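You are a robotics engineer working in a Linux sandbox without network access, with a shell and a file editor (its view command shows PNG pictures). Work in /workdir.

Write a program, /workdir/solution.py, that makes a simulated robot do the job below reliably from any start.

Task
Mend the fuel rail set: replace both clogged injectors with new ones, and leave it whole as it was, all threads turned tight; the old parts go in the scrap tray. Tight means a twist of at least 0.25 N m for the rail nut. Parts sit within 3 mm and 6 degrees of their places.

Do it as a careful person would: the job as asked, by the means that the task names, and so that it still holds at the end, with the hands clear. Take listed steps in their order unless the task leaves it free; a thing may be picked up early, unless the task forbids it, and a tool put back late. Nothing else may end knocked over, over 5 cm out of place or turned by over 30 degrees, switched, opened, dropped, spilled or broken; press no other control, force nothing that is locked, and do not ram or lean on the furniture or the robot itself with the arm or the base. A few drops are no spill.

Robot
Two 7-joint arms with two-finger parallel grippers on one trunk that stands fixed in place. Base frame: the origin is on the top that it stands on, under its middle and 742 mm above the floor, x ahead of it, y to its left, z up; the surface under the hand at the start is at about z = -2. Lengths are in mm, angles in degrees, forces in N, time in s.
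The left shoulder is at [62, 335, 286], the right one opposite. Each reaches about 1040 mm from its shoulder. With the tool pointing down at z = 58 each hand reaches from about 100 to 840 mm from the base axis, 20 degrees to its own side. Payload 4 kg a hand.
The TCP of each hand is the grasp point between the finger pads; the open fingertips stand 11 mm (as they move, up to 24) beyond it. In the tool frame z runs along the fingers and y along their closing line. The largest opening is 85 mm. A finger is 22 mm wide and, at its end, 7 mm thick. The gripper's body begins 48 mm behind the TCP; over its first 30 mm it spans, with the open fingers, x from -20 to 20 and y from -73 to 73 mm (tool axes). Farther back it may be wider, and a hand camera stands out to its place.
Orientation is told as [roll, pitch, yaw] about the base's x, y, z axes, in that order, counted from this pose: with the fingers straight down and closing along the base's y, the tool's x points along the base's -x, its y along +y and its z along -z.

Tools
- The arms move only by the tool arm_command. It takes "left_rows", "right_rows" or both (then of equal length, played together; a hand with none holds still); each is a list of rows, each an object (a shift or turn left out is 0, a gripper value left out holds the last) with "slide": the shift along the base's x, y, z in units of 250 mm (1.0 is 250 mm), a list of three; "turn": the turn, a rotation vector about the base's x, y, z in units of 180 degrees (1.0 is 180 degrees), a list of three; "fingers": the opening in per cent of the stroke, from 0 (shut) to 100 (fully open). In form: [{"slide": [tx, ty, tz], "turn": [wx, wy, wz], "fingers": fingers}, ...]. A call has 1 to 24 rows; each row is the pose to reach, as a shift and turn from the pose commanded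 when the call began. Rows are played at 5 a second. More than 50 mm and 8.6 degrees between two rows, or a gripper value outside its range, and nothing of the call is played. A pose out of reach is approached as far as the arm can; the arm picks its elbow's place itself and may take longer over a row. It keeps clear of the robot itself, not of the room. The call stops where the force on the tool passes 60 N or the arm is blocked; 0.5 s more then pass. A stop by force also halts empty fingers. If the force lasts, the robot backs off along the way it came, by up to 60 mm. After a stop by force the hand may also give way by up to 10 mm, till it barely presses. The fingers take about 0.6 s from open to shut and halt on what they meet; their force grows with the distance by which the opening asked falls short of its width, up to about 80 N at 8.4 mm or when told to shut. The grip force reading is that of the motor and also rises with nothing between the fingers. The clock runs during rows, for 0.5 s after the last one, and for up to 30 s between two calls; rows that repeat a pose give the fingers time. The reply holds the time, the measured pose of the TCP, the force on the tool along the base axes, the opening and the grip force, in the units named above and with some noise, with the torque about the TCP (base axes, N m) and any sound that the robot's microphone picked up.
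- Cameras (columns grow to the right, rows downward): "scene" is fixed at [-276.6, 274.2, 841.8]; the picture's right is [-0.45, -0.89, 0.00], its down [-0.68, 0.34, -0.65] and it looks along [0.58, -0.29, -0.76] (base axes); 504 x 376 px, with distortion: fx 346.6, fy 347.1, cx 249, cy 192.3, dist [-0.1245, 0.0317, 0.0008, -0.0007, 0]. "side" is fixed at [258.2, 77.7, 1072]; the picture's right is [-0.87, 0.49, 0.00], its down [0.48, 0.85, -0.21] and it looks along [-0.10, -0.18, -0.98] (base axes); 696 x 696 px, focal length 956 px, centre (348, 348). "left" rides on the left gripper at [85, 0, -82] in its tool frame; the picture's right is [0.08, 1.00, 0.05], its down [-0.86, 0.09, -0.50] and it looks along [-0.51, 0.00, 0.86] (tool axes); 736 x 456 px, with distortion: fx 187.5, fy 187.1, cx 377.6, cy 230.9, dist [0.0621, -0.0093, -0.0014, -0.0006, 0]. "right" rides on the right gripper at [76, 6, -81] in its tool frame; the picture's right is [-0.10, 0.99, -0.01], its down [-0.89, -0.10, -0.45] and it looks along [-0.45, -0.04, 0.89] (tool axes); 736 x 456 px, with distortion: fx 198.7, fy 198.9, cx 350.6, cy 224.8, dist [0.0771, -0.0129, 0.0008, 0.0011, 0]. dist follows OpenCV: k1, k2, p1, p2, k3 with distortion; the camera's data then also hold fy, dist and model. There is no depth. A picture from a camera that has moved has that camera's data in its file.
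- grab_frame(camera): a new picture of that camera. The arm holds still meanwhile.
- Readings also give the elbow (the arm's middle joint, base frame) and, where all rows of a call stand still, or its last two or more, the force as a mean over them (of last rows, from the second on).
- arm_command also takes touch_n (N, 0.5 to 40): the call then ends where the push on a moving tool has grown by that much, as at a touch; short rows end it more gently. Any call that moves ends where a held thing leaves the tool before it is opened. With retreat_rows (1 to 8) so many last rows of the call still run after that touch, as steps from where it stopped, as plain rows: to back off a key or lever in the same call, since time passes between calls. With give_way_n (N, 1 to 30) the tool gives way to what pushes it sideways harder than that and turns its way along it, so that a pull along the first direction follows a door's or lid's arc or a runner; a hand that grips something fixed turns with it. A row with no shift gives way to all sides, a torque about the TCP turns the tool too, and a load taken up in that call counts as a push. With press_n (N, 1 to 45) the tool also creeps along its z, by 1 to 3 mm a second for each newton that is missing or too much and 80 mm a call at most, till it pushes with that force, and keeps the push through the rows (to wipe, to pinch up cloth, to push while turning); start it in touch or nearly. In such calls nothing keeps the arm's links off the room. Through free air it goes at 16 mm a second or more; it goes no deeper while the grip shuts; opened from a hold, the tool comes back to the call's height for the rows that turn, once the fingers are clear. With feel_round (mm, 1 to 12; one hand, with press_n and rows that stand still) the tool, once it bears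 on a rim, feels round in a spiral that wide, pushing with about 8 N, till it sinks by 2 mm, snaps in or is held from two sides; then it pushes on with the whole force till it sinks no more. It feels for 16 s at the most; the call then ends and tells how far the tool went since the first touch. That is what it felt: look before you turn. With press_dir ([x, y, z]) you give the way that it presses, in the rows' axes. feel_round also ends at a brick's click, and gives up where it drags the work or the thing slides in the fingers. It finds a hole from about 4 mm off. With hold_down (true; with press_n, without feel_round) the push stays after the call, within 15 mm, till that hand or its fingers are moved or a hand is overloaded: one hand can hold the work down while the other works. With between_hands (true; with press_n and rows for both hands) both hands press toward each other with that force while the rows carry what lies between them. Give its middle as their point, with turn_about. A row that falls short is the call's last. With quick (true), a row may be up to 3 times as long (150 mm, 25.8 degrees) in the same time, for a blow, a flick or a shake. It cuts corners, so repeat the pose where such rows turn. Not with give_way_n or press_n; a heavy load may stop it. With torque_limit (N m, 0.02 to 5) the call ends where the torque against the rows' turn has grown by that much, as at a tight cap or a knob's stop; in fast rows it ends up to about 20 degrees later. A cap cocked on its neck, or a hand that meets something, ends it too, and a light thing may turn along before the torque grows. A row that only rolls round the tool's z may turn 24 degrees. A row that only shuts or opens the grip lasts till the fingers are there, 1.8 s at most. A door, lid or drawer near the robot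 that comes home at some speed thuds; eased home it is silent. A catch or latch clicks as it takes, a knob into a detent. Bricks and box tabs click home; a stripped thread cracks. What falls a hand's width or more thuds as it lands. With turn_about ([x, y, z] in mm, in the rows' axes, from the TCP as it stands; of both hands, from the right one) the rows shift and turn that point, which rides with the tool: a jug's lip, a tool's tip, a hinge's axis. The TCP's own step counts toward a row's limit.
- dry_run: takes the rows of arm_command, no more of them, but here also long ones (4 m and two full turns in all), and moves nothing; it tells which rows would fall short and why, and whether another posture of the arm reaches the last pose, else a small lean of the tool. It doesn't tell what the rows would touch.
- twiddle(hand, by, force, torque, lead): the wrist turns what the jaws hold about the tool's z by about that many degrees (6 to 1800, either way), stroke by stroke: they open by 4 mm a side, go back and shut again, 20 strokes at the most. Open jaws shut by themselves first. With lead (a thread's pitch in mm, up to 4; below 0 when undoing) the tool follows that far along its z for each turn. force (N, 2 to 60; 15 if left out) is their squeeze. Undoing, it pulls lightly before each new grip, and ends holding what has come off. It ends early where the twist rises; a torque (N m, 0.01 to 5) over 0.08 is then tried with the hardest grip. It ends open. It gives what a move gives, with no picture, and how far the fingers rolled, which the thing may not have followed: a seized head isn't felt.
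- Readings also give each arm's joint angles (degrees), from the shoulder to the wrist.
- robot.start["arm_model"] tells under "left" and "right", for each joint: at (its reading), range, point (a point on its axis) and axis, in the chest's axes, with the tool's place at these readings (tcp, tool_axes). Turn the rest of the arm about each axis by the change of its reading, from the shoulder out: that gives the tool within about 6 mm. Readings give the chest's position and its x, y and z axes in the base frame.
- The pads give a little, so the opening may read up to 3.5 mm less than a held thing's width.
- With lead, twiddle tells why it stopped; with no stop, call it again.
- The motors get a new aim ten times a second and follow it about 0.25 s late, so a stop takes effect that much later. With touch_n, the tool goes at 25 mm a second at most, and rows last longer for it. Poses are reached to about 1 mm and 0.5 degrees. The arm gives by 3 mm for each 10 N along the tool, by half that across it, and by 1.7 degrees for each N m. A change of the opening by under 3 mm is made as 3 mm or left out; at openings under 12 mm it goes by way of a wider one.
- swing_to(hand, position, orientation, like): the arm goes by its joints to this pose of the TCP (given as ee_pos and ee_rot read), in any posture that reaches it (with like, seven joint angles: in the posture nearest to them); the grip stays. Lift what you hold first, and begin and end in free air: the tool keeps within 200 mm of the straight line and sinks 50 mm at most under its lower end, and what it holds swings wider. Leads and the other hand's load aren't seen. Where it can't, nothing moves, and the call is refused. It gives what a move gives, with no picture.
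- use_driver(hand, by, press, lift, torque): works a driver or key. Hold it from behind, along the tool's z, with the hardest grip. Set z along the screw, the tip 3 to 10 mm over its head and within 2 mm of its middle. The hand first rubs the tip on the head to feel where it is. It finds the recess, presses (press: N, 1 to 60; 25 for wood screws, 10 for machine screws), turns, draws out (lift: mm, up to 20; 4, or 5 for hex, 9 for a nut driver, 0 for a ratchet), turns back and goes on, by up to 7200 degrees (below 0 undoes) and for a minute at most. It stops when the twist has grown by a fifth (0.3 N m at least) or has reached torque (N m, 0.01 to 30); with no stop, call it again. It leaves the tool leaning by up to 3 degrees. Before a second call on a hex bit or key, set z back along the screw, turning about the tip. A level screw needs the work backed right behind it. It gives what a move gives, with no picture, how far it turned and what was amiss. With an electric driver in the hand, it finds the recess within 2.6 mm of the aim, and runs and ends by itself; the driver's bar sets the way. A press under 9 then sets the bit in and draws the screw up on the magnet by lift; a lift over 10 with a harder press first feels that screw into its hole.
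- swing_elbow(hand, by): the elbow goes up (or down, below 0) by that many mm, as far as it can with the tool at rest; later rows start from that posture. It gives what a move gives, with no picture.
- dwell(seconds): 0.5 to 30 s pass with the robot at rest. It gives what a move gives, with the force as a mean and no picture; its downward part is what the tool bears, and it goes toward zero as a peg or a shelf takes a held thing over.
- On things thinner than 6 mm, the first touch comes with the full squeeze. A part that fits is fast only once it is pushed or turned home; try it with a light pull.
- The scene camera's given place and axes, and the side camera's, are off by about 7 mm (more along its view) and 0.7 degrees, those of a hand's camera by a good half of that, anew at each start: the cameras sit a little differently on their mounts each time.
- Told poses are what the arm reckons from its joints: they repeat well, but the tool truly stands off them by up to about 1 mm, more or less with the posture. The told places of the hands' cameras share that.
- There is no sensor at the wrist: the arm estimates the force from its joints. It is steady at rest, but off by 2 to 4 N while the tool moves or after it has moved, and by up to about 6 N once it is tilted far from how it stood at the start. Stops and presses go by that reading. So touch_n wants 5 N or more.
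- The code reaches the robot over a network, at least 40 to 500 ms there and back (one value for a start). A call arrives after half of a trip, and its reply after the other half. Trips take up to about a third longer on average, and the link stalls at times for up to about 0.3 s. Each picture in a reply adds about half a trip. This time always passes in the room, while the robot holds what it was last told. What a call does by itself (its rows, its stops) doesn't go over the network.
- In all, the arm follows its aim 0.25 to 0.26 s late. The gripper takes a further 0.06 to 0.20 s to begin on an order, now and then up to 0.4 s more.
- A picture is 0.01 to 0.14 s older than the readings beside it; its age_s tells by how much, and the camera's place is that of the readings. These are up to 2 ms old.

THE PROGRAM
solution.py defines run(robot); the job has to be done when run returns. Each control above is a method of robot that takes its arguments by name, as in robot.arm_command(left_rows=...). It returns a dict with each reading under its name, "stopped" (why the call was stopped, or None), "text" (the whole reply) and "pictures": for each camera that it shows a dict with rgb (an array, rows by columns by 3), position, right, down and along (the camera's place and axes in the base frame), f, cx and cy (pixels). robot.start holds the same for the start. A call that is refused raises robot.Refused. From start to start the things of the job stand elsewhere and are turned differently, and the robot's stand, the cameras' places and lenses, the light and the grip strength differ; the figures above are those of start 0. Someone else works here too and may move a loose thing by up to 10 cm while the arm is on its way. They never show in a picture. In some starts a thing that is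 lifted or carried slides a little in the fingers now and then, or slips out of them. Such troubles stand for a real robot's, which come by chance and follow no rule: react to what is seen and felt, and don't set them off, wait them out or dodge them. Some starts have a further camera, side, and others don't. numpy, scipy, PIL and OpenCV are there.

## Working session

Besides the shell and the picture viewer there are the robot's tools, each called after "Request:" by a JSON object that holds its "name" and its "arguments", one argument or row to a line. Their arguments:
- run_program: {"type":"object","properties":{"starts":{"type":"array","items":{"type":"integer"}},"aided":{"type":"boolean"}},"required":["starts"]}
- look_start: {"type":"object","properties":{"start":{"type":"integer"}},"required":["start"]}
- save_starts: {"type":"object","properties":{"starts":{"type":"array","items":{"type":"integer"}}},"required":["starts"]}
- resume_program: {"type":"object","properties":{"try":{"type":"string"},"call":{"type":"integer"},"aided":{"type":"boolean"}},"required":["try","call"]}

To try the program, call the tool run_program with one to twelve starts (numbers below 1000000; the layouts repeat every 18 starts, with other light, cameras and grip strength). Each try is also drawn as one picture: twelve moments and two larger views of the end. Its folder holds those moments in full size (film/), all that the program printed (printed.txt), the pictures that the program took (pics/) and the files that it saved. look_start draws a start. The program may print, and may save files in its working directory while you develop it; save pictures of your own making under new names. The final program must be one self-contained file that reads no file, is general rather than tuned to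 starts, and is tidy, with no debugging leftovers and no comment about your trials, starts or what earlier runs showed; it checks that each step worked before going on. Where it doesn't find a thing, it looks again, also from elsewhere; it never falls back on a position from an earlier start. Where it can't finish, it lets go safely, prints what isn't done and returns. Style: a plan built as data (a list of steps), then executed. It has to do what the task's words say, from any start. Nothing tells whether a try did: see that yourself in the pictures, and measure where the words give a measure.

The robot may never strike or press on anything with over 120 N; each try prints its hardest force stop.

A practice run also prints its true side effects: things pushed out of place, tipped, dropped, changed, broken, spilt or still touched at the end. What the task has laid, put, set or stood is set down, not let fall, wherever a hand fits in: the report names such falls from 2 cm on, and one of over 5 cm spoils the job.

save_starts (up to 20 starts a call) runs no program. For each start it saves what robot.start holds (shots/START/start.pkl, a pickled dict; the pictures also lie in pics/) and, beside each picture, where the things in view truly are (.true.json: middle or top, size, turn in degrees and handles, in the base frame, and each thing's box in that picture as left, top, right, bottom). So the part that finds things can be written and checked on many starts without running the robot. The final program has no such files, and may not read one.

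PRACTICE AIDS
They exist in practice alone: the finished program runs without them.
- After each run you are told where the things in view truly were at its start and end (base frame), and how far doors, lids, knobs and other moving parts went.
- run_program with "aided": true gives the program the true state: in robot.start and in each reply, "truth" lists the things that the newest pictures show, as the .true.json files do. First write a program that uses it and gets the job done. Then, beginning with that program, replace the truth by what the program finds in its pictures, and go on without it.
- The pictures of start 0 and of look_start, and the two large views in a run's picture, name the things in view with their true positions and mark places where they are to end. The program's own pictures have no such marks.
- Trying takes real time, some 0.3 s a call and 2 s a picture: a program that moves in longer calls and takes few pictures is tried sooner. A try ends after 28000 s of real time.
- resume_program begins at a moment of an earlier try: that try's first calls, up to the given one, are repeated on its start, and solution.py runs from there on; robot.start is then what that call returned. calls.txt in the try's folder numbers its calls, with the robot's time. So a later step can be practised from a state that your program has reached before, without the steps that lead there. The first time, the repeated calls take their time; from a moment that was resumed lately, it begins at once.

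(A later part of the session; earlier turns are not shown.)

View /workdir/v/a.jpg

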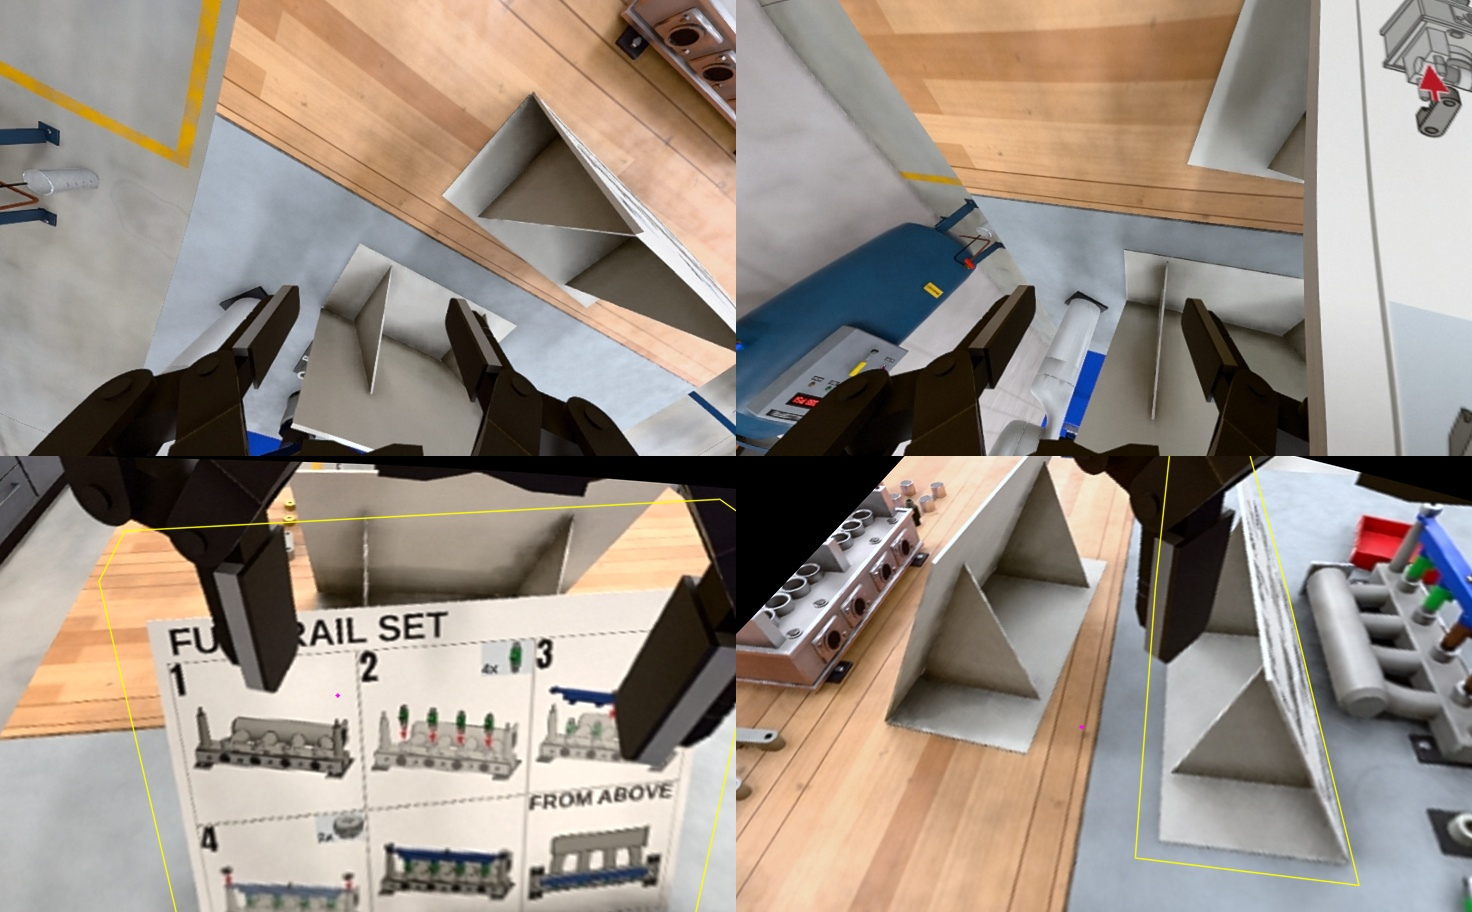

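View /workdir/runs/047_start68/film.png

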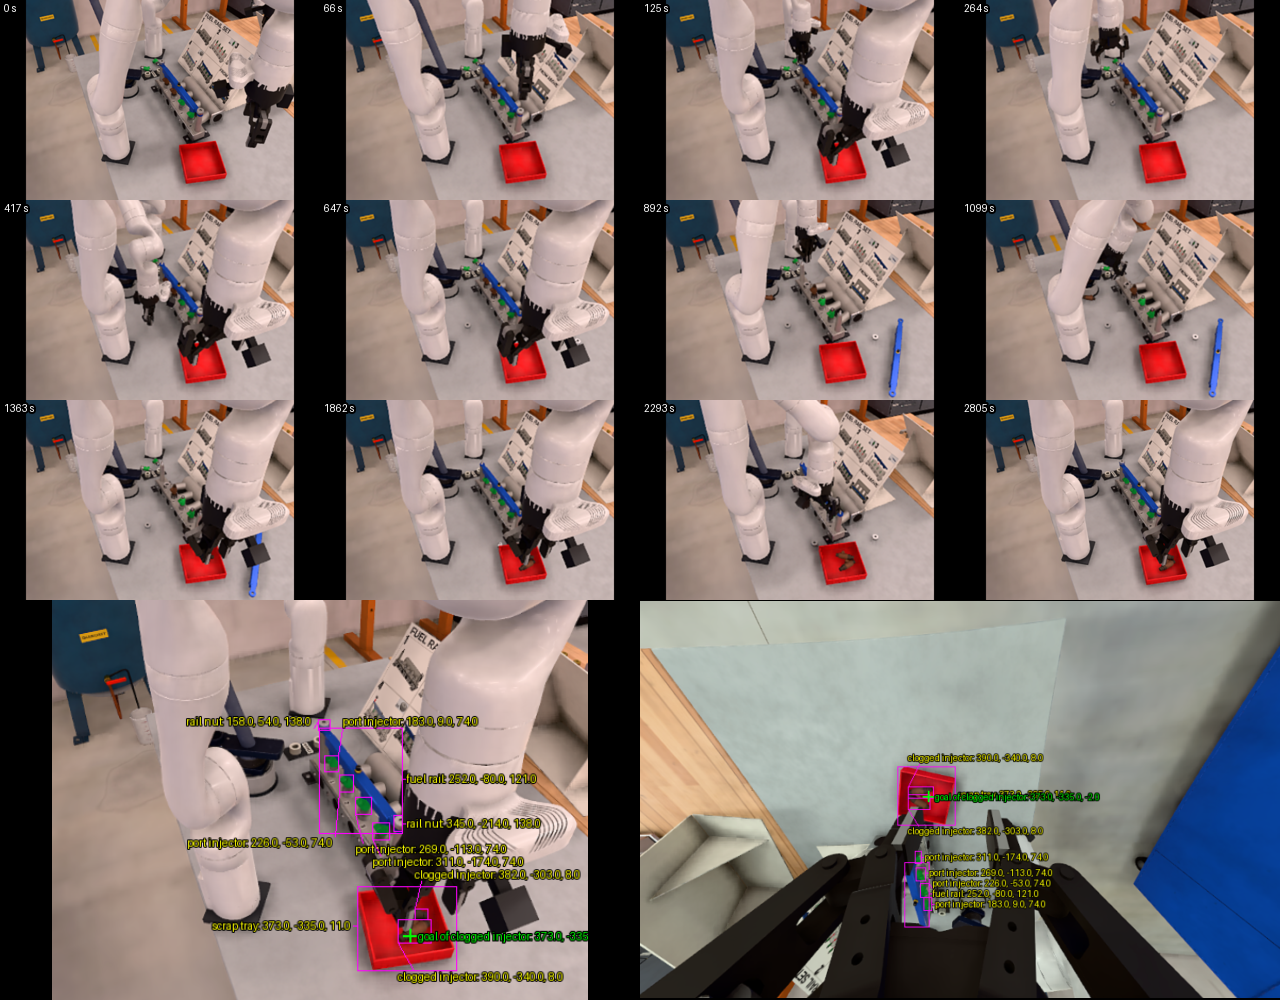

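```bash
cd /workdir/dev; ls; ls src; wc -l src/*; cat src/g_bench.py
```

```text
ba.py
base.py
cal0.py
common.py
dbg.py
e1.py
e10.py
e11.py
e12.py
e13.py
e2.py
e20.py
e21.py
e22.py
e23.py
e24.py
e25.py
e26.py
e3.py
e4.py
e5.py
e6.py
e7.py
e8.py
e9.py
ed.py
final.sh
kin0.py
lay.py
lg.sh
lib.py
m0.py
m1.py
mall.sh
mk.sh
mke26.py
mock.py
mock_extra.py
mont.py
nuts.pkl
p1.py
p10.py
p11.py
p12.py
p13.py
p14.py
p15.py
p16.py
p17.py
p18.py
p19.py
p2.py
p3.py
p4.py
p5.py
p6.py
p7.py
p8.py
p9.py
par.sh
src
src_017
src_018
src_024
src_025
src_026
src_028
src_029
src_030
src_036
src_038
src_041
src_046
st.py
sumr.py
t1.py
t10.py
t11.py
t12.py
t13.py
t14.py
t15.py
t16.py
t17.py
t18.py
t19.py
t2.py
t20.py
t21.py
t22.py
t23.py
t24.py
t25.py
t26.py
t27.py
t28.py
t3.py
t30.py
t31.py
t32.py
t33.py
t34.py
t35.py
t36.py
t37.py
t38.py
t39.py
t4.py
t40.py
t41.py
t42.py
t43.py
t44.py
t45.py
t46.py
t47.py
t48.py
t49.py
t5.py
t50.py
t51.py
t52.py
t53.py
t54.py
t55.py
t56.py
t57.py
t58.py
t59.py
t6.py
t60.py
t61.py
t62.py
t63.py
t64.py
t65.py
t66.py
t67.py
t7.py
t70.py
t71.py
t72.py
t73.py
t74.py
t75.py
t76.py
t77.py
t78.py
t79.py
t8.py
t80.py
t9.py
truth.py
view.py
wrap.txt
a_geometry.py
b_robot_model.py
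c_views.py
d_parts.py
e_hands.py
f_things.py
g_bench.py
h_worker.py
i_steps.py
   171 src/a_geometry.py
    72 src/b_robot_model.py
   275 src/c_views.py
    52 src/d_parts.py
   387 src/e_hands.py
   376 src/f_things.py
   245 src/g_bench.py
   386 src/h_worker.py
   356 src/i_steps.py
  2320 total
# ---------------------------------------------------------------- the bench

def find_set(views):
    """The manifold's frame and the scale of the set, from the mounted rail; None if it isn't seen."""
    rough = blue_streak(views, RAIL_HEIGHT + 20, 250)
    if rough is None:
        return None
    pose = rough[0] if rough[0].axes[0, 1] > 0 else rough[0].turned(Z * 180)

    def rail(x):
        return pose.nudged((*x[:3], 0, 0, x[3])) @ upright(-22 * x[4] * Z)

    def shape(x):
        nuts = [rail(x)(np.array([stud, 0, 32]) * x[4]) for stud in STUDS]
        return rail_outlines(rail(x), x[4], [nut + NUT * x[4] for nut in nuts])[:1] + [
            outline for nut in nuts for outline in nut_outlines(upright(nut), x[4])]

    fits = []
    for start in ((0, 0, 0, 0, scale) for scale in (0.92, 0.97, 1.02, 1.07)):
        x, shares = align(views, lambda x: shape(x + start), (8, 5, 8, 2, 0.04))
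        fits.append((shares[0] + shares[1:].mean(), x + start))
    x = max(fits, key=lambda fit: fit[0])[1]
    return rail(x) @ upright(-RAIL_HEIGHT * x[4] * Z), x[4]


def find_tray(views, table):
    """The square scrap tray's pose and half its side; None if it isn't seen."""
    chart, rim = (Chart(*WORK_AREA, table + height, 2.5) for height in (0, TRAY_HEIGHT))
    red = np.minimum(*(level.votes(views, lambda view: view.mask("red")) for level in (chart, rim)))
    for pose, (length, width) in map(rectangle, chart.patches(red > 0.55, 6000, 40000)):
        if length < 1.5 * width:
            def tray(x):
                return pose.nudged((x[0], x[1], 0, 0, 0, x[2])), (length + width) / 4 + x[3]

            def shape(x):
                placed, half = tray(x)
                return [("red", [placed(box((-half, half), (-half, half), (0, TRAY_HEIGHT)))], [])]

            return tray(align(views, shape, (8, 8, 5, 8), (8, 6, 4, 3, 3))[0])
    return None


def find_holder(views, frame, scale):
    """The parts of the spares holder, a black plate with two pale sockets beside the manifold, if it is seen."""
    places = frame(box(np.r_[-360:-190:3, 190:360:3], np.arange(-90, 90, 3), (0,)))
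    plate = np.vstack([box((-19, 19), np.linspace(-54, 54, 6), (4,)), box((-8, 8), (-54, 54), (4,))])
    sockets = np.vstack([lathe((21, 10.5), sides=6) + (0, y, 0) for y in (-32, 32)])
    around = np.vstack([box((-29, 29), np.linspace(-54, 54, 4), (0,)), box((-12, 12), (-64, 64), (0,))])
    pale, dark = (offsets * scale @ frame.axes.T for offsets in (np.vstack([sockets, around]), plate))
    contrasts = contrast(views, places, pale, dark)
    if contrasts.max() < 0.35:
        return []

    def holder(x):
        return Pose(places[contrasts.argmax()] + (*x, 0), frame.axes).place(HOLDER, scale)

    def shape(x):
        plate, *sockets = holder(x)
        return [("dark", [plate], sockets), ("light", sockets, [])]

    return holder(align(views, shape, (3, 3), (3, 2.5, 2))[0])


def find_leaflet(views, frame):
    """The space that the leaflet takes up behind the manifold, from print that two views both show.

    If too little of it is matched, that is all the space in which it may stand.
    """
    sheet = frame @ Pose(180 * Y, turn(X * (90 - LEAFLET_LEAN)))
    grid = sheet(Chart((-450, 450), (0, 340), 0, 1.0).points)
    sift, features, points = cv2.SIFT_create(contrastThreshold=0.02), [], []
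    for view in views:
        pixels = view.project(grid)
        clear = cv2.erode(np.uint8(sample(view.clear, pixels) > 0.99), np.ones((9, 9)))
        spots, descriptors = sift.detectAndCompute(np.uint8(sample(view.tint("light"), pixels).clip(0, 255)), clear)
        if len(spots) > 2:
            rays = unit([grid[round(spot.pt[1]), round(spot.pt[0])] - view.camera.at for spot in spots])
            features.append((view.camera.at, rays, descriptors))
    for (eye, rays, descriptors), (other_eye, other_rays, others) in itertools.combinations(features, 2):
        for best, second in cv2.BFMatcher().knnMatch(descriptors, others, k=2):
            a, b = rays[best.queryIdx], other_rays[best.trainIdx]
            if best.distance < 0.8 * second.distance and angle_between(a, b) > 8:
                ways = np.column_stack([a, -b, unit(np.cross(a, b))])
                along, other_along, miss = np.linalg.solve(ways, other_eye - eye)
                if abs(miss) < 6 and min(along, other_along) > 0:
                    points.append(eye + along * a)
    points = np.array([point for point in points if 15 < frame.local(point)[2] < 320]).reshape(-1, 3)
    best = np.zeros((0, 3))
    for yaw, foot in itertools.product(range(-24, 25), range(100, 320, 3)):
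        stand = frame @ upright(foot * Y, yaw)
        local = stand.local(points)
        on_sheet = local[abs(local[:, 1] - local[:, 2] * np.tan(np.radians(LEAFLET_LEAN))) < 6]
        if len(on_sheet) > len(best):
            best, pose = on_sheet, stand
    if len(best) < 25:
        return (frame @ upright(125 * Y))(LEAFLET * (400, 1, 1))
    left, right = np.percentile(best[:, 0], (0.5, 99.5))
    half = max((right - left) / 2 + 35, LEAFLET_WIDTH - (right - left) / 2)
    return (pose @ upright((left + right) / 2 * X))(LEAFLET * (half, 1, 1))


def plain_table(views, chart):
    """Which points of a chart the views show as bare table: even, and of the colour that most of it has."""
    def plain(view):
        logs = np.log(cv2.GaussianBlur(view.rgb, (0, 0), 1.5) + 10)
        hues = logs - logs.mean(2, keepdims=True)
        pixels = view.project(chart.points[view.shows(chart.points)]).astype(int)
        usual = np.median(hues[pixels[:, 1], pixels[:, 0]], axis=0) if len(pixels) else ORIGIN
        even = cv2.morphologyEx(logs.mean(2), cv2.MORPH_GRADIENT, np.ones((5, 5))) < 0.15
        return (even & (norm(hues - usual) < 0.08)) & view.clear

    return chart.votes(views, plain) > 0.6


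def green_places(views, table):
    """Places on the table where the views agree that something green lies or stands, the likeliest first."""
    places = []
    for height in (10, 38):
        chart = Chart(*WORK_AREA, table + height, 2.5)
        votes = chart.votes(views, lambda view: view.mask("green"))
        for level in (0.3, 0.6):
            places += [(len(patch) * level, patch.mean(0)) for patch in chart.patches(votes > level, 100, 2500)]
    chosen = []
    for _, place in sorted(places, key=lambda place: -place[0]):
        if all(norm((place - other)[:2]) > 28 for other in chosen):
            chosen.append(place)
    return chosen


def find_spares(views, table, scale):
    """The loose new injectors, the likeliest first."""
    spares = []
    for place in green_places(views, table)[:5]:
        patch = place + box((-8, 0, 8), (-8, 0, 8), (0,))
        showing = [view for view in views if sample(view.mask("green"), view.project(patch)).mean() > 0.15]
        spare = Injector(upright(place), scale, mounted=False)
        spare.pose, match = spare.find(showing, place, 30, table)
        if match > FAINT_MATCH and all(norm(spare.middle() - other.middle()) > 18 for other in spares):
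            spares.append(spare)
    return spares


class Bench:
    """What is known about the table and the things on it."""

    def __init__(self, views):
        found = find_set(views)
        if found is None:
            raise Trouble("the fuel rail is not in view")
        self.frame, self.scale = found
        self.rail = Rail(self.spot(0, RAIL_HEIGHT), self.scale)
        self.nuts = [Nut(self.spot(x, NUT_HEIGHT), self.scale) for x in STUDS]
        self.studs = [nut.pose.at for nut in self.nuts]
        self.seated = [Injector(self.spot(x, SEAT_HEIGHT), self.scale) for x in SEATS]
        self.leaflet = find_leaflet(views, self.frame)
        views = [view.without([self.leaflet] + self.rail.parts()) for view in views]
        self.clogged_seats = self.find_clogged(views)
        for seat in self.clogged_seats:
            self.seated[seat].tint = "brown"
        views = [view.without(part for injector in self.seated for part in injector.parts()) for view in views]
        self.tray, self.tray_half = find_tray(views, self.table) or (None, None)
        self.spares = find_spares(views, self.table, self.scale)[:2]
        if self.tray is None or len(self.spares) < 2:
            raise Trouble("the scrap tray or a new injector is not in view")
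        views = [view.without(self.frame.place(MANIFOLD, self.scale)) for view in views]
        self.holder = find_holder(views, self.frame, self.scale)
        self.chart = Chart((60, 700), (-620, 620), self.table, 5)
        near_set = (abs(self.frame.local(self.chart.points)[..., :2]) < (550, 380)).all(2)
        self.bare = plain_table(views, self.chart) & near_set
        self.things = [self.rail, *self.nuts, *self.seated, *self.spares]

    def find_clogged(self, views):
        """The two seats whose injectors are not green."""
        greens = np.array([injector.overlap(views) for injector in self.seated])
        order = np.argsort(greens)
        if greens[order[2]] < 0.15 + greens[order[1]]:
            raise Trouble("the clogged injectors cannot be told from the good ones")
        return sorted(order[:2])

    @property
    def table(self):
        return self.frame.at[2]

    def spot(self, x, height):
        return self.frame @ upright(np.array([x, 0, height]) * self.scale)

    def fit_to_ear(self, views, number):
        """Takes the set's height from close views of the rail's ear under a nut, and the stud's place from the nut."""
        covers = [part for nut in self.nuts for part in nut.parts()]

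        def shape(x):
            return rail_outlines(self.rail.pose.nudged((0, x[0], x[1], 0, 0, x[2])), self.scale, covers)[:1]

        rise = align(views, shape, (2, 3, 0.5))[0][1] * Z
        self.frame, self.rail.pose = self.frame.moved(rise), self.rail.pose.moved(rise)
        self.studs[number] = np.array([*self.nuts[number].pose.at[:2], self.spot(0, NUT_HEIGHT).at[2]])

    def fit_to_studs(self):
        """Takes the manifold's frame from where the studs were seen to come through the rail's ears."""
        first, second = self.studs
        self.scale = norm(second - first) / (STUDS[1] - STUDS[0])
        self.frame = upright((first + second) / 2 - NUT_HEIGHT * self.scale * Z, heading(second - first))
        self.rail.pose = self.spot(0, RAIL_HEIGHT)
        for injector, x in zip(self.seated, SEATS):
            injector.pose = injector.home = self.spot(x, SEAT_HEIGHT)
        for thing in self.things:
            thing.scale = self.scale

    def tray_parts(self):
        wall = box((self.tray_half - 6, self.tray_half), (-self.tray_half, self.tray_half), (0, TRAY_HEIGHT + 1))
        return [self.tray.turned(Z * way)(wall) for way in range(0, 360, 90)]

    def is_in_tray(self, thing, slack=-8):
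        return abs(self.tray.local(thing.middle())[:2]).max() < self.tray_half + slack

    def parts(self, leave_out):
        """All that stands on the table."""
        things = [thing for thing in self.things if thing not in leave_out and not thing.lost]
        return (self.frame.place(MANIFOLD, self.scale) + [self.leaflet] + self.tray_parts() + self.holder
                + [part for thing in things for part in thing.parts()])

    def lookalikes(self, thing):
        """The parts that could be taken for a thing."""
        others = [other for other in self.things if other.name == thing.name and other is not thing]
        leaflet_pictures = (3 * self.leaflet + self.leaflet.mean(0)) / 4
        fixtures = self.holder[1:] + [leaflet_pictures] if thing in self.nuts else STAND_PARTS
        return [part for other in others for part in other.parts()] + fixtures

    def free_room(self, leave_out):
        """A function that tells how far points are from anything that is not bare table."""
        def cells(points):
            return ((points - self.chart.points[0, 0]) / self.chart.step)[..., 1::-1]

        free = np.pad(np.uint8(self.bare)[1:-1, 1:-1], 1)
        for part in self.parts(leave_out) + STAND_PARTS:
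            paint(free, cells(part), 0)
        room = cv2.distanceTransform(free, cv2.DIST_L2, 5) * self.chart.step
        return lambda points: sample(room, cells(points))

    def hazard(self, points):
        """How hard it is to fetch what falls at these points: most among the runners and behind them."""
        x, y, height = self.frame.local(points).T
        from_runners = np.hypot((abs(x) - 130).clip(0), (20 - y).clip(0))
        cramped = np.exp(-self.free_room(self.things)(points) / 25)
        return (0.2 + 0.4 * cramped + np.exp(-from_runners / 50)) * (1 + height / 300)
```

```bash
cd /workdir/dev; cat src/h_worker.py
```

```text
# ---------------------------------------------------------------- looking, taking and putting down

SURVEY = [((280, 130, 380), 75), ((260, 130, 380), -165), ((280, 480, 380), 90)]
WIDER_SURVEY = [((200, 60, 300), 170), ((420, 330, 400), 0), ((150, 560, 300), -10), ((330, 0, 420), 0)]
UNSEEN_SPACE = [box((130, 900), (-450, 450), (-10, 160)), box((380, 900), (-450, 450), (-10, 310))]
CLOSE_LOOKS, FAR_LOOKS = (75, 120, 170, 230), (210, 270, 330)
MEETING_PLACES = np.array([(280, 0, 290), (330, 0, 380), (230, 0, 330), (400, 0, 450),
                           (150, 0, 330), (170, 0, 270), (160, 70, 310), (160, -70, 310)], float)
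DETOUR = 5.0
DRAG = 45.0
GIVING_HAND = Solid(gripper_parts(20 + PLAY) + WRIST_PARTS)


def cheapest(options, room_of, least, ample=15.0):
    """The choice with the lowest cost among pairs (cost, choice), where a lack of room adds to the cost."""
    lowest, best = np.inf, None
    for cost, choice in sorted(options, key=lambda option: option[0]):
        if cost >= lowest:
            break
        room = room_of(choice)
        cost += 4 * max(0.0, (ample - room) / (ample - least)) ** 2
        if room >= least and cost < lowest:
            lowest, best = cost, choice
    if best is None:
        raise NoRoom("there is no pose with room enough")
    return best


def taking_facings(thing, taker, grip):
    """The costs of the facings with which a hand can take a thing out of the other one's grip, and bring it home."""
    return {facing: cost + strain(taker.side, thing.top_grasp(facing, thing.home).tool)
            for facing, cost in thing.facings.items()
            if GIVING_HAND.clearance(thing.top_grasp(facing, grip).tool(hand_points(OPEN / 2)), 12) >= 12}


class Worker:
    """Both hands at the bench."""

    def __init__(self, robot):
        readings = dict(robot.start)
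        self.hands = [Hand(robot, name, readings) for name in ("left", "right")]
        self.overviews = {hand: [(robot.start["pictures"][hand.name], self.robot_parts(hand))] for hand in self.hands}
        self.bench, self.tried = None, []
        self.troubles = Trouble, robot.Refused, ValueError

    def other(self, hand):
        return self.hands[hand is self.hands[0]]

    def holder_of(self, thing):
        return next((hand for hand in self.hands if hand.held is thing), None)

    def surroundings(self, *leave_out):
        held = [hand.held for hand in self.hands]
        return STAND_PARTS + (self.bench.parts([*held, *leave_out]) if self.bench else UNSEEN_SPACE)

    def travel(self, hand, goal, gap=None):
        table = box((-300, 1200), (-1200, 1200), (-99, self.bench.table if self.bench else 0))
        obstacles = Solid(self.surroundings() + self.other(hand).parts() + [table])
        for _ in range(2):
            if hand.is_wound_up():
                with contextlib.suppress(NoRoom):
                    hand.travel(hand.rest, obstacles)
                    hand.unwind()
            hand.travel(goal, obstacles, gap, self.bench and self.bench.hazard)
            if not hand.is_wound_up():
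                break

    def send_to_rest(self, hand):
        if not hand.is_at(hand.rest, 10):
            self.travel(hand, hand.rest)
            hand.unwind()

    def go(self, hand, goal, gap=None):
        """Brings a hand to a pose, with the other one out of the way."""
        self.send_to_rest(self.other(hand))
        self.travel(hand, goal, gap)

    def choose(self, options, leave_out=(), least=2.0, ample=15.0):
        """The best of options (cost, hand, tool poses, opening, ...), less its cost. Those tried before cost more."""
        solids = {hand: Solid(self.surroundings(*leave_out) + self.other(hand).parts(self.other(hand).rest))
                  for hand in self.hands}
        gauge = functools.cache(lambda hand, gap: hand.gauge(solids[hand], gap))

        def cost_of(cost, hand, poses):
            tried = sum(user is hand and norm(pose.at - poses[0].at) < 10 and abs(pose.axes - poses[0].axes).max() < 0.2
                        for user, pose in self.tried)
            return cost + max(strain(hand.side, pose) for pose in poses) + tried

        def room_of(choice):
            hand, poses, gap = choice[:3]
            points = hand_points(round(gap))
            lowest = min((pose(points)[:, 2] + 20 * (points[:, 2] > -20)).min() for pose in poses)
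            return min(map(gauge(hand, gap), poses)) if lowest > self.bench.table + 10 else -np.inf

        choice = cheapest([(cost_of(*option[:3]), option[1:]) for option in options], room_of, least, ample)
        self.tried.append((choice[0], choice[1][0]))
        return choice

    def robot_parts(self, hand):
        """What a hand's camera may see of the arms and their loads."""
        return hand.arm_parts() + hand.pose.place(hand.load) + self.other(hand).parts()

    def look(self, hand, thing=None):
        """A view without the robot and, if a thing is looked for, without what could be taken for it."""
        view = hand.look().without(self.robot_parts(hand) + (self.bench.lookalikes(thing) if thing else STAND_PARTS))
        if thing:
            view.empty = view.without(self.surroundings(thing)).clear
        return view

    def survey(self, spots):
        """Takes overviews from these spots, sets the cameras right, and returns the views of all overviews so far."""
        views = []
        for hand, overviews in self.overviews.items():
            for place, facing in spots:
                self.go(hand, from_above(np.multiply(place, (1, hand.side, 1)), facing * hand.side), OPEN)
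                overviews.append((hand.take_picture(), self.robot_parts(hand)))
            hand.calibrate([picture for picture, _ in overviews])
            views += [hand.look(picture).without(parts + STAND_PARTS) for picture, parts in overviews]
        return views

    def look_at(self, place, distances, hands, thing=None, count=2):
        """Views of a place from different sides."""
        views, blockers = [], Solid(self.surroundings(thing))
        poses = [(distance / 100 + norm(tilt) / 25, from_above(place, facing).turned(tilt).backed(distance))
                 for facing in range(0, 360, 30) for distance in distances
                 for tilt in [ORIGIN] + [25 * turn(Z * way) @ X for way in range(0, 360, 90)]]
        for _ in range(count):
            options = []
            for hand, (cost, pose) in itertools.product(hands, poses):
                eye = pose(hand.mount.at)
                if all(angle_between(eye - place, view.camera.at - place) > 28 for view in views):
                    cost += 3 * (blockers.clearance(np.linspace(place + 12 * Z, eye, 30)) < 2)
                    cost += hand.reach_to(place) / 600 + norm(hand.aim.way_to(pose)[1]) / 500
                    options.append((cost, hand, [pose], hand.gap if hand.held else OPEN))
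            hand, (pose,), gap = self.choose(options, least=10, ample=45)
            self.go(hand, pose, gap)
            views.append(self.look(hand, thing))
            hands = [hand]
        return views

    def look_at_tray(self, hands):
        """Finds the tray anew, and returns the view that shows it."""
        for distances in ((150, 190), FAR_LOOKS[1:]):
            views = self.look_at(self.bench.tray.at, distances, hands, count=1)
            found = find_tray(views, self.bench.table)
            if found and TRAY_SIDES[0] < 2 * found[1] < TRAY_SIDES[1]:
                self.bench.tray, self.bench.tray_half = found
                return views
        raise Trouble("the scrap tray is not in view")

    def locate(self, thing):
        """Finds a thing anew, round its last known place or else all over the table, and returns views that show it."""
        table = self.bench.table
        below = np.array([*thing.middle()[:2], table + 12])
        spots = sorted(box((160, 440), (-450, -150, 150, 450), below[2:]), key=lambda spot: norm(spot - below))
        looks = [(thing.middle(), CLOSE_LOOKS)] * (not thing.lost) + [(spot, FAR_LOOKS) for spot in (below, *spots)]
        for place, distances in looks:
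            with contextlib.suppress(NoRoom):
                for _ in range(3):
                    views = self.look_at(place, distances, self.hands, thing)
                    pose, match = thing.find(views, place, distances[0] + 50, table)
                    if match < FAINT_MATCH:
                        break
                    if match > GOOD_MATCH and distances == CLOSE_LOOKS and norm(thing.middle(pose) - place) < 35:
                        thing.seen_at(pose)
                        return views
                    place, distances = thing.middle(pose), CLOSE_LOOKS
        raise Trouble(f"the {thing.name} is nowhere to be seen")

    def close_on(self, hand, thing, grasp):
        """Goes the last way to a grasp and shuts the fingers."""
        hand.settle(grasp.tool.backed(20))
        if hand.feel(grasp.tool.at - hand.aim.at):
            if norm(hand.pose.at - grasp.tool.at) > 4:
                raise Trouble(f"the fingers met something on their way to the {thing.name}")
            hand.settle(hand.pose.backed(1.5))
        hand.set_gap(0)
        if not -3.5 < hand.gap - grasp.width < 8:
            raise Trouble(f"the fingers did not shut on the {thing.name}")

    def lift(self, hand, thing, grasp, distance=30):
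        """Draws a gripped thing straight up."""
        hand.take(thing, grasp)
        if thing.mounted:
            thing.mounted, thing.taker, thing.home = False, hand, thing.home or hand.pose @ hand.grip
        goal = hand.aim.moved(distance * Z)
        hand.shift(distance * Z, 2)
        if not hand.is_at(goal, 5):
            hand.ease_off()
            thing.mounted = norm(hand.leave().pose.at - thing.home.at) < 10
            raise Trouble(f"the {thing.name} does not come up")

    def drag_out(self, thing):
        """Draws a thing out of a cramped place, under the tips of the shut fingers."""
        points, obstacles, options = wireframe(thing.parts(), 10), Solid(self.surroundings(thing)), []
        ways = [turn(Z * way) @ X for way in range(0, 360, 20)]
        way = max(ways, key=lambda way: sum(obstacles.clearance(points + far * way) / far for far in (8, 20, DRAG)))
        top, tips = np.array([*thing.middle()[:2], points[:, 2].max()]), box((-9, 9), (-5, 5), (fingertip(0),))
        for facing, tilt in itertools.product(range(0, 360, 20), [ORIGIN, *(20 * np.array(ways[::2]))]):
            tool = from_above(ORIGIN, facing).turned(tilt)
            tool = tool.moved(top - np.average(tool(tips), axis=0, weights=np.exp(-tool(tips)[:, 2])))
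            poses = [tool.moved(shift) for shift in (20 * Z, ORIGIN, DRAG / 2 * way, DRAG * way)]
            options += [(norm(tilt) / 10 + hand.reach_to(top) / 600, hand, poses, 1) for hand in self.hands]
        hand, poses, gap = self.choose(options, [thing], least=0, ample=8)
        self.go(hand, poses[0], gap)
        if hand.feel(-34 * Z):
            hand.shift(-4 * Z)
            hand.shift(DRAG * way, 4, touch_n=30)
            thing.pose = thing.pose.moved(DRAG / 2 * way)
        hand.move(hand.aim.moved(25 * Z), 12)

    def pick_up(self, thing, cost_of=lambda hand, hold, grip: 0.0):
        """Takes a loose thing by the best grasp, with cost_of added, and returns the hand."""
        views = self.locate(thing)
        if self.bench.is_in_tray(thing, slack=25):
            self.look_at_tray(self.hands)

        def choose(keep=None):
            options = []
            for hand, grasp in itertools.product(self.hands, thing.grasps(self.bench.table)):
                poses = [grasp.tool.backed(distance) for distance in (0, 20, 40)]
                cost = grasp.cost + cost_of(hand, grasp.hold, grasp.tool.inverse() @ thing.pose)
                cost -= hand is keep and hand.is_at(poses[-1], 10)
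                options += [(cost + extra, hand, poses, grasp.width + play, grasp)
                            for play, extra in ((PLAY, 0), (PLAY / 2, 4))]
            try:
                return self.choose(options, [thing], least=-1, ample=8)
            except NoRoom:
                if self.bench.is_in_tray(thing):
                    raise
            self.drag_out(thing)
            raise Trouble(f"the {thing.name} lay too cramped to be gripped")

        hand, poses, gap, grasp = choose()
        self.go(hand, poses[-1], gap)
        views.append(self.look(hand, thing))
        pose, match = thing.fit(views, thing.pose)
        if min(match, thing.fit(views[-1:], pose)[1]) >= FAINT_MATCH:
            thing.seen_at(pose)
        elif sample(views[-1].empty, views[-1].project(thing.middle() + lathe((0, 6)))).all():
            raise Trouble(f"the {thing.name} is no longer where it was")
        self.tried.pop()
        hand, poses, gap, grasp = choose(hand)
        if not hand.is_at(poses[-1], 10) or abs(hand.gap - gap) > 3:
            self.go(hand, poses[-1], gap)
        self.close_on(hand, thing, grasp)
        self.lift(hand, thing, grasp)
        return hand

    def fetch(self, thing):
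        """Gets a thing into a hand that holds it by its top and can bring it home, and returns that hand."""
        def cost_of(hand, hold, grip):
            if hold == "top":
                costs = [strain(hand.side, home @ grip.inverse()) + (thing.taker is self.other(hand))
                         for home in thing.homes()]
            else:
                costs = taking_facings(thing, self.other(hand), grip).values() if hold == "side" else []
            return min([DETOUR, *costs])

        for _ in range(6):
            hand = self.holder_of(thing) or self.pick_up(thing, cost_of)
            if cost_of(hand, hand.grasp.hold, hand.grip) >= DETOUR:
                self.park(hand, [thing.taker] if thing.taker else self.hands)
            elif hand.grasp.hold == "side":
                return self.hand_over(hand, self.other(hand))
            else:
                return hand
        raise Trouble(f"no hand can bring the {thing.name} to its place")

    def let_go(self, hand):
        """Opens the fingers and draws back."""
        if hand.held:
            hand.leave()
        hand.set_gap(min(hand.gap + PLAY, OPEN))
        hand.move(hand.aim.backed(35), 12)

    def park(self, hand, reachers):
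        """Sets the held thing down, best where these hands can reach it and after a short way over bare table."""
        thing, options = hand.held, []
        tool = Pose(ORIGIN, tilted(hand.aim.axes, 180) if hand.grasp.laying is None else hand.grasp.laying)
        tool = tool.moved(-thing.middle(tool @ hand.grip) * (1, 1, 0) - tool(np.vstack(hand.load))[:, 2].min() * Z)
        next_grasp = min(replace(thing, pose=tool @ hand.grip).grasps(0), key=lambda grasp: grasp.cost)
        tools = [tool, next_grasp.tool] if next_grasp.hold == "awkward" else [tool]
        footprint, room_at = wireframe([tool(np.vstack(hand.load))], 30), self.bench.free_room([thing])
        for place in box(range(120, 640, 25), range(-575, 576, 25), (self.bench.table,)):
            if room_at(place[None]) > 35 and 250 < hand.reach_to(place) < 700:
                way = norm(place - hand.aim.at) * (1 + 2 * np.mean(room_at(np.linspace(hand.aim.at, place)) < 5))
                missed = sum(not 250 < user.reach_to(place) < 660 for user in reachers)
                for yaw in range(0, 360, 15 if thing is self.bench.rail else 45):
                    room = room_at(upright(place, yaw)(footprint)).min()
                    if room > 15:
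                        cost = (way + abs(wrap(yaw))) / 400 + max(0, 3 - room / 20) ** 2 + 2 * DETOUR * missed
                        options.append((cost, hand, [upright(place, yaw) @ tool for tool in tools], hand.gap + PLAY))
        tool = self.choose(options, least=10, ample=40)[1][0]
        self.go(hand, tool.moved(22 * Z))
        hand.check_grip()
        if not hand.feel((self.bench.table - 20 - hand.aim(hand_points(round(hand.gap)))[:, 2].min()) * Z):
            raise Trouble(f"the {thing.name} did not come down on the table")
        self.let_go(hand)

    def lower_home(self, hand, above, slack, offsets, force=TOUCH):
        """Lowers the held thing to within slack of its home's height; where it lands higher, tries beside."""
        thing, options = hand.held, []
        for home in thing.homes():
            tool = hand.tool_for_load(home).moved((above + 10) * Z)
            options.append((abs(joints_for(hand.side, tool)[6]) / 200, hand, [tool], hand.gap + PLAY, home))
        _, (hover,), _, home = self.choose(options, least=-3, ample=3)
        self.go(hand, hover)
        for dx, dy, yaw in offsets:
            if not hand.check_grip():
                raise Trouble(f"the {thing.name} has turned in the fingers")
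            tool = hand.tool_for_load(home)
            hand.settle(tool.nudged((dx, dy, 0, 0, 0, yaw)).moved(above * Z))
            hand.feel(-(above + 8) * Z, force)
            if hand.pose.at[2] < tool.at[2] + slack:
                return
            hand.shift((tool.at[2] + above - hand.pose.at[2]) * Z)
        raise Trouble(f"the {thing.name} does not go into its place")

    def meeting_poses(self, giver, taker):
        """Where one hand holds out its thing, where the other takes it by its top, and with which facing."""
        thing, options, places = giver.held, [], zip(MEETING_PLACES, self.bench.hazard(MEETING_PLACES))
        facings = taking_facings(thing, taker, giver.grip)
        facings = {facing: cost for facing, cost in facings.items() if cost < min(facings.values()) + 1}
        for (place, hazard), toward, rise, roll in itertools.product(places, (70, 90, 110, 130), (15, 35, 55, 75),
                                                                     range(0, 360, 20)):
            axis = turn(Z * toward * taker.side) @ turn(Y * -rise) @ X
            pose = Pose(place, axes_from(axis, Z) @ turn(Z * roll))
            giving = giver.tool_for_load(pose)
            cost = strain(giver.side, giving) + hazard / 2
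            if cost < 4:
                for facing, extra in facings.items():
                    taking = thing.top_grasp(facing, pose).tool
                    options.append((cost + extra + strain(taker.side, taking), (giving, taking, facing)))
        room = {hand: hand.gauge(Solid(self.surroundings()), OPEN / 2) for hand in self.hands}
        return cheapest(options, lambda choice: min(room[giver](choice[0]), room[taker](choice[1])), 25, 50)

    def see_held_out(self, giver, taker, taking):
        """Fits a thing that may have slid in one hand. The other looks from two sides and ends ready to take it."""
        thing, gap, views = giver.held, giver.held.top_width + 2 * PLAY, []
        asides = [taking.nudged((0, 0, 0, *change)).backed(distance) for distance in (40, 80)
                  for change in (70 * Z, -70 * Z, -35 * Y, 35 * X, -35 * X)]
        room = taker.gauge(Solid(self.surroundings() + giver.parts()), gap)
        for pose in cheapest([(strain(taker.side, pose), pose) for pose in asides], room, 10), taking.backed(30):
            self.travel(taker, pose, gap)
            views.append(self.look_between(taker))
        views.append(self.look_between(giver))
        tips, expected = giver.pose.backed(4 - fingertip(giver.gap)), giver.pose @ giver.grip
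        slid = [tips.nudged((aside, 0, sunk, 0, tilt, 0)) @ tips.inverse() @ expected
                for aside, sunk, tilt in itertools.product((-4, 0, 4), (-3, 1, 5, 9), range(-24, 25, 8))]
        slid.sort(key=lambda pose: -thing.overlap(views, pose))
        return max((thing.fit(views, pose) for pose in [expected] + slid[:8]), key=lambda fit: fit[1])

    def hand_over(self, giver, taker):
        """Passes a thing that is held by its side to a hand that takes it by its top."""
        thing = giver.held
        giving, taking, facing = self.meeting_poses(giver, taker)
        self.go(giver, giving)
        thing.pose, match = self.see_held_out(giver, taker, taking)
        if match < FAINT_MATCH - 0.1:
            self.park(giver, self.hands)
            raise Trouble(f"the {thing.name} did not lie in the hand as expected")
        giver.grip, grasp = giver.pose.inverse() @ thing.pose, thing.top_grasp(facing)
        self.close_on(taker, thing, grasp)
        taker.take(thing, grasp)
        self.let_go(giver)
        views = [self.look_between(hand) for hand in (taker, giver)]
        taker.know_grip(thing.fit_in_hand([view.seen_from(taker.pose) for view in views], taker.grip), views[0])
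        return taker

    def look_between(self, hand):
        other = self.other(hand)
        return hand.look().without(other.pose.place(gripper_parts(other.gap)))

    def draw_back(self):
        """Takes the hands away from whatever they were at. An empty one lets go first; a load is to be gripped anew."""
        for hand in sorted(self.hands, key=lambda hand: bool(hand.held)):
            if not hand.is_at(hand.rest, 10):
                if hand.held:
                    hand.grasp.hold, hand.grasp.laying = "awkward", None
                else:
                    hand.set_gap(min(hand.gap + PLAY / 2, OPEN))
                way = 30 * (Z if hand.held else -hand.aim.axes[:, 2])
                room = hand.gauge(Solid(self.other(hand).arm_parts() + STAND_PARTS))
                if room(hand.aim.moved(way)) > min(room(hand.aim) - 3, 10):
                    hand.shift(way, 6)
```

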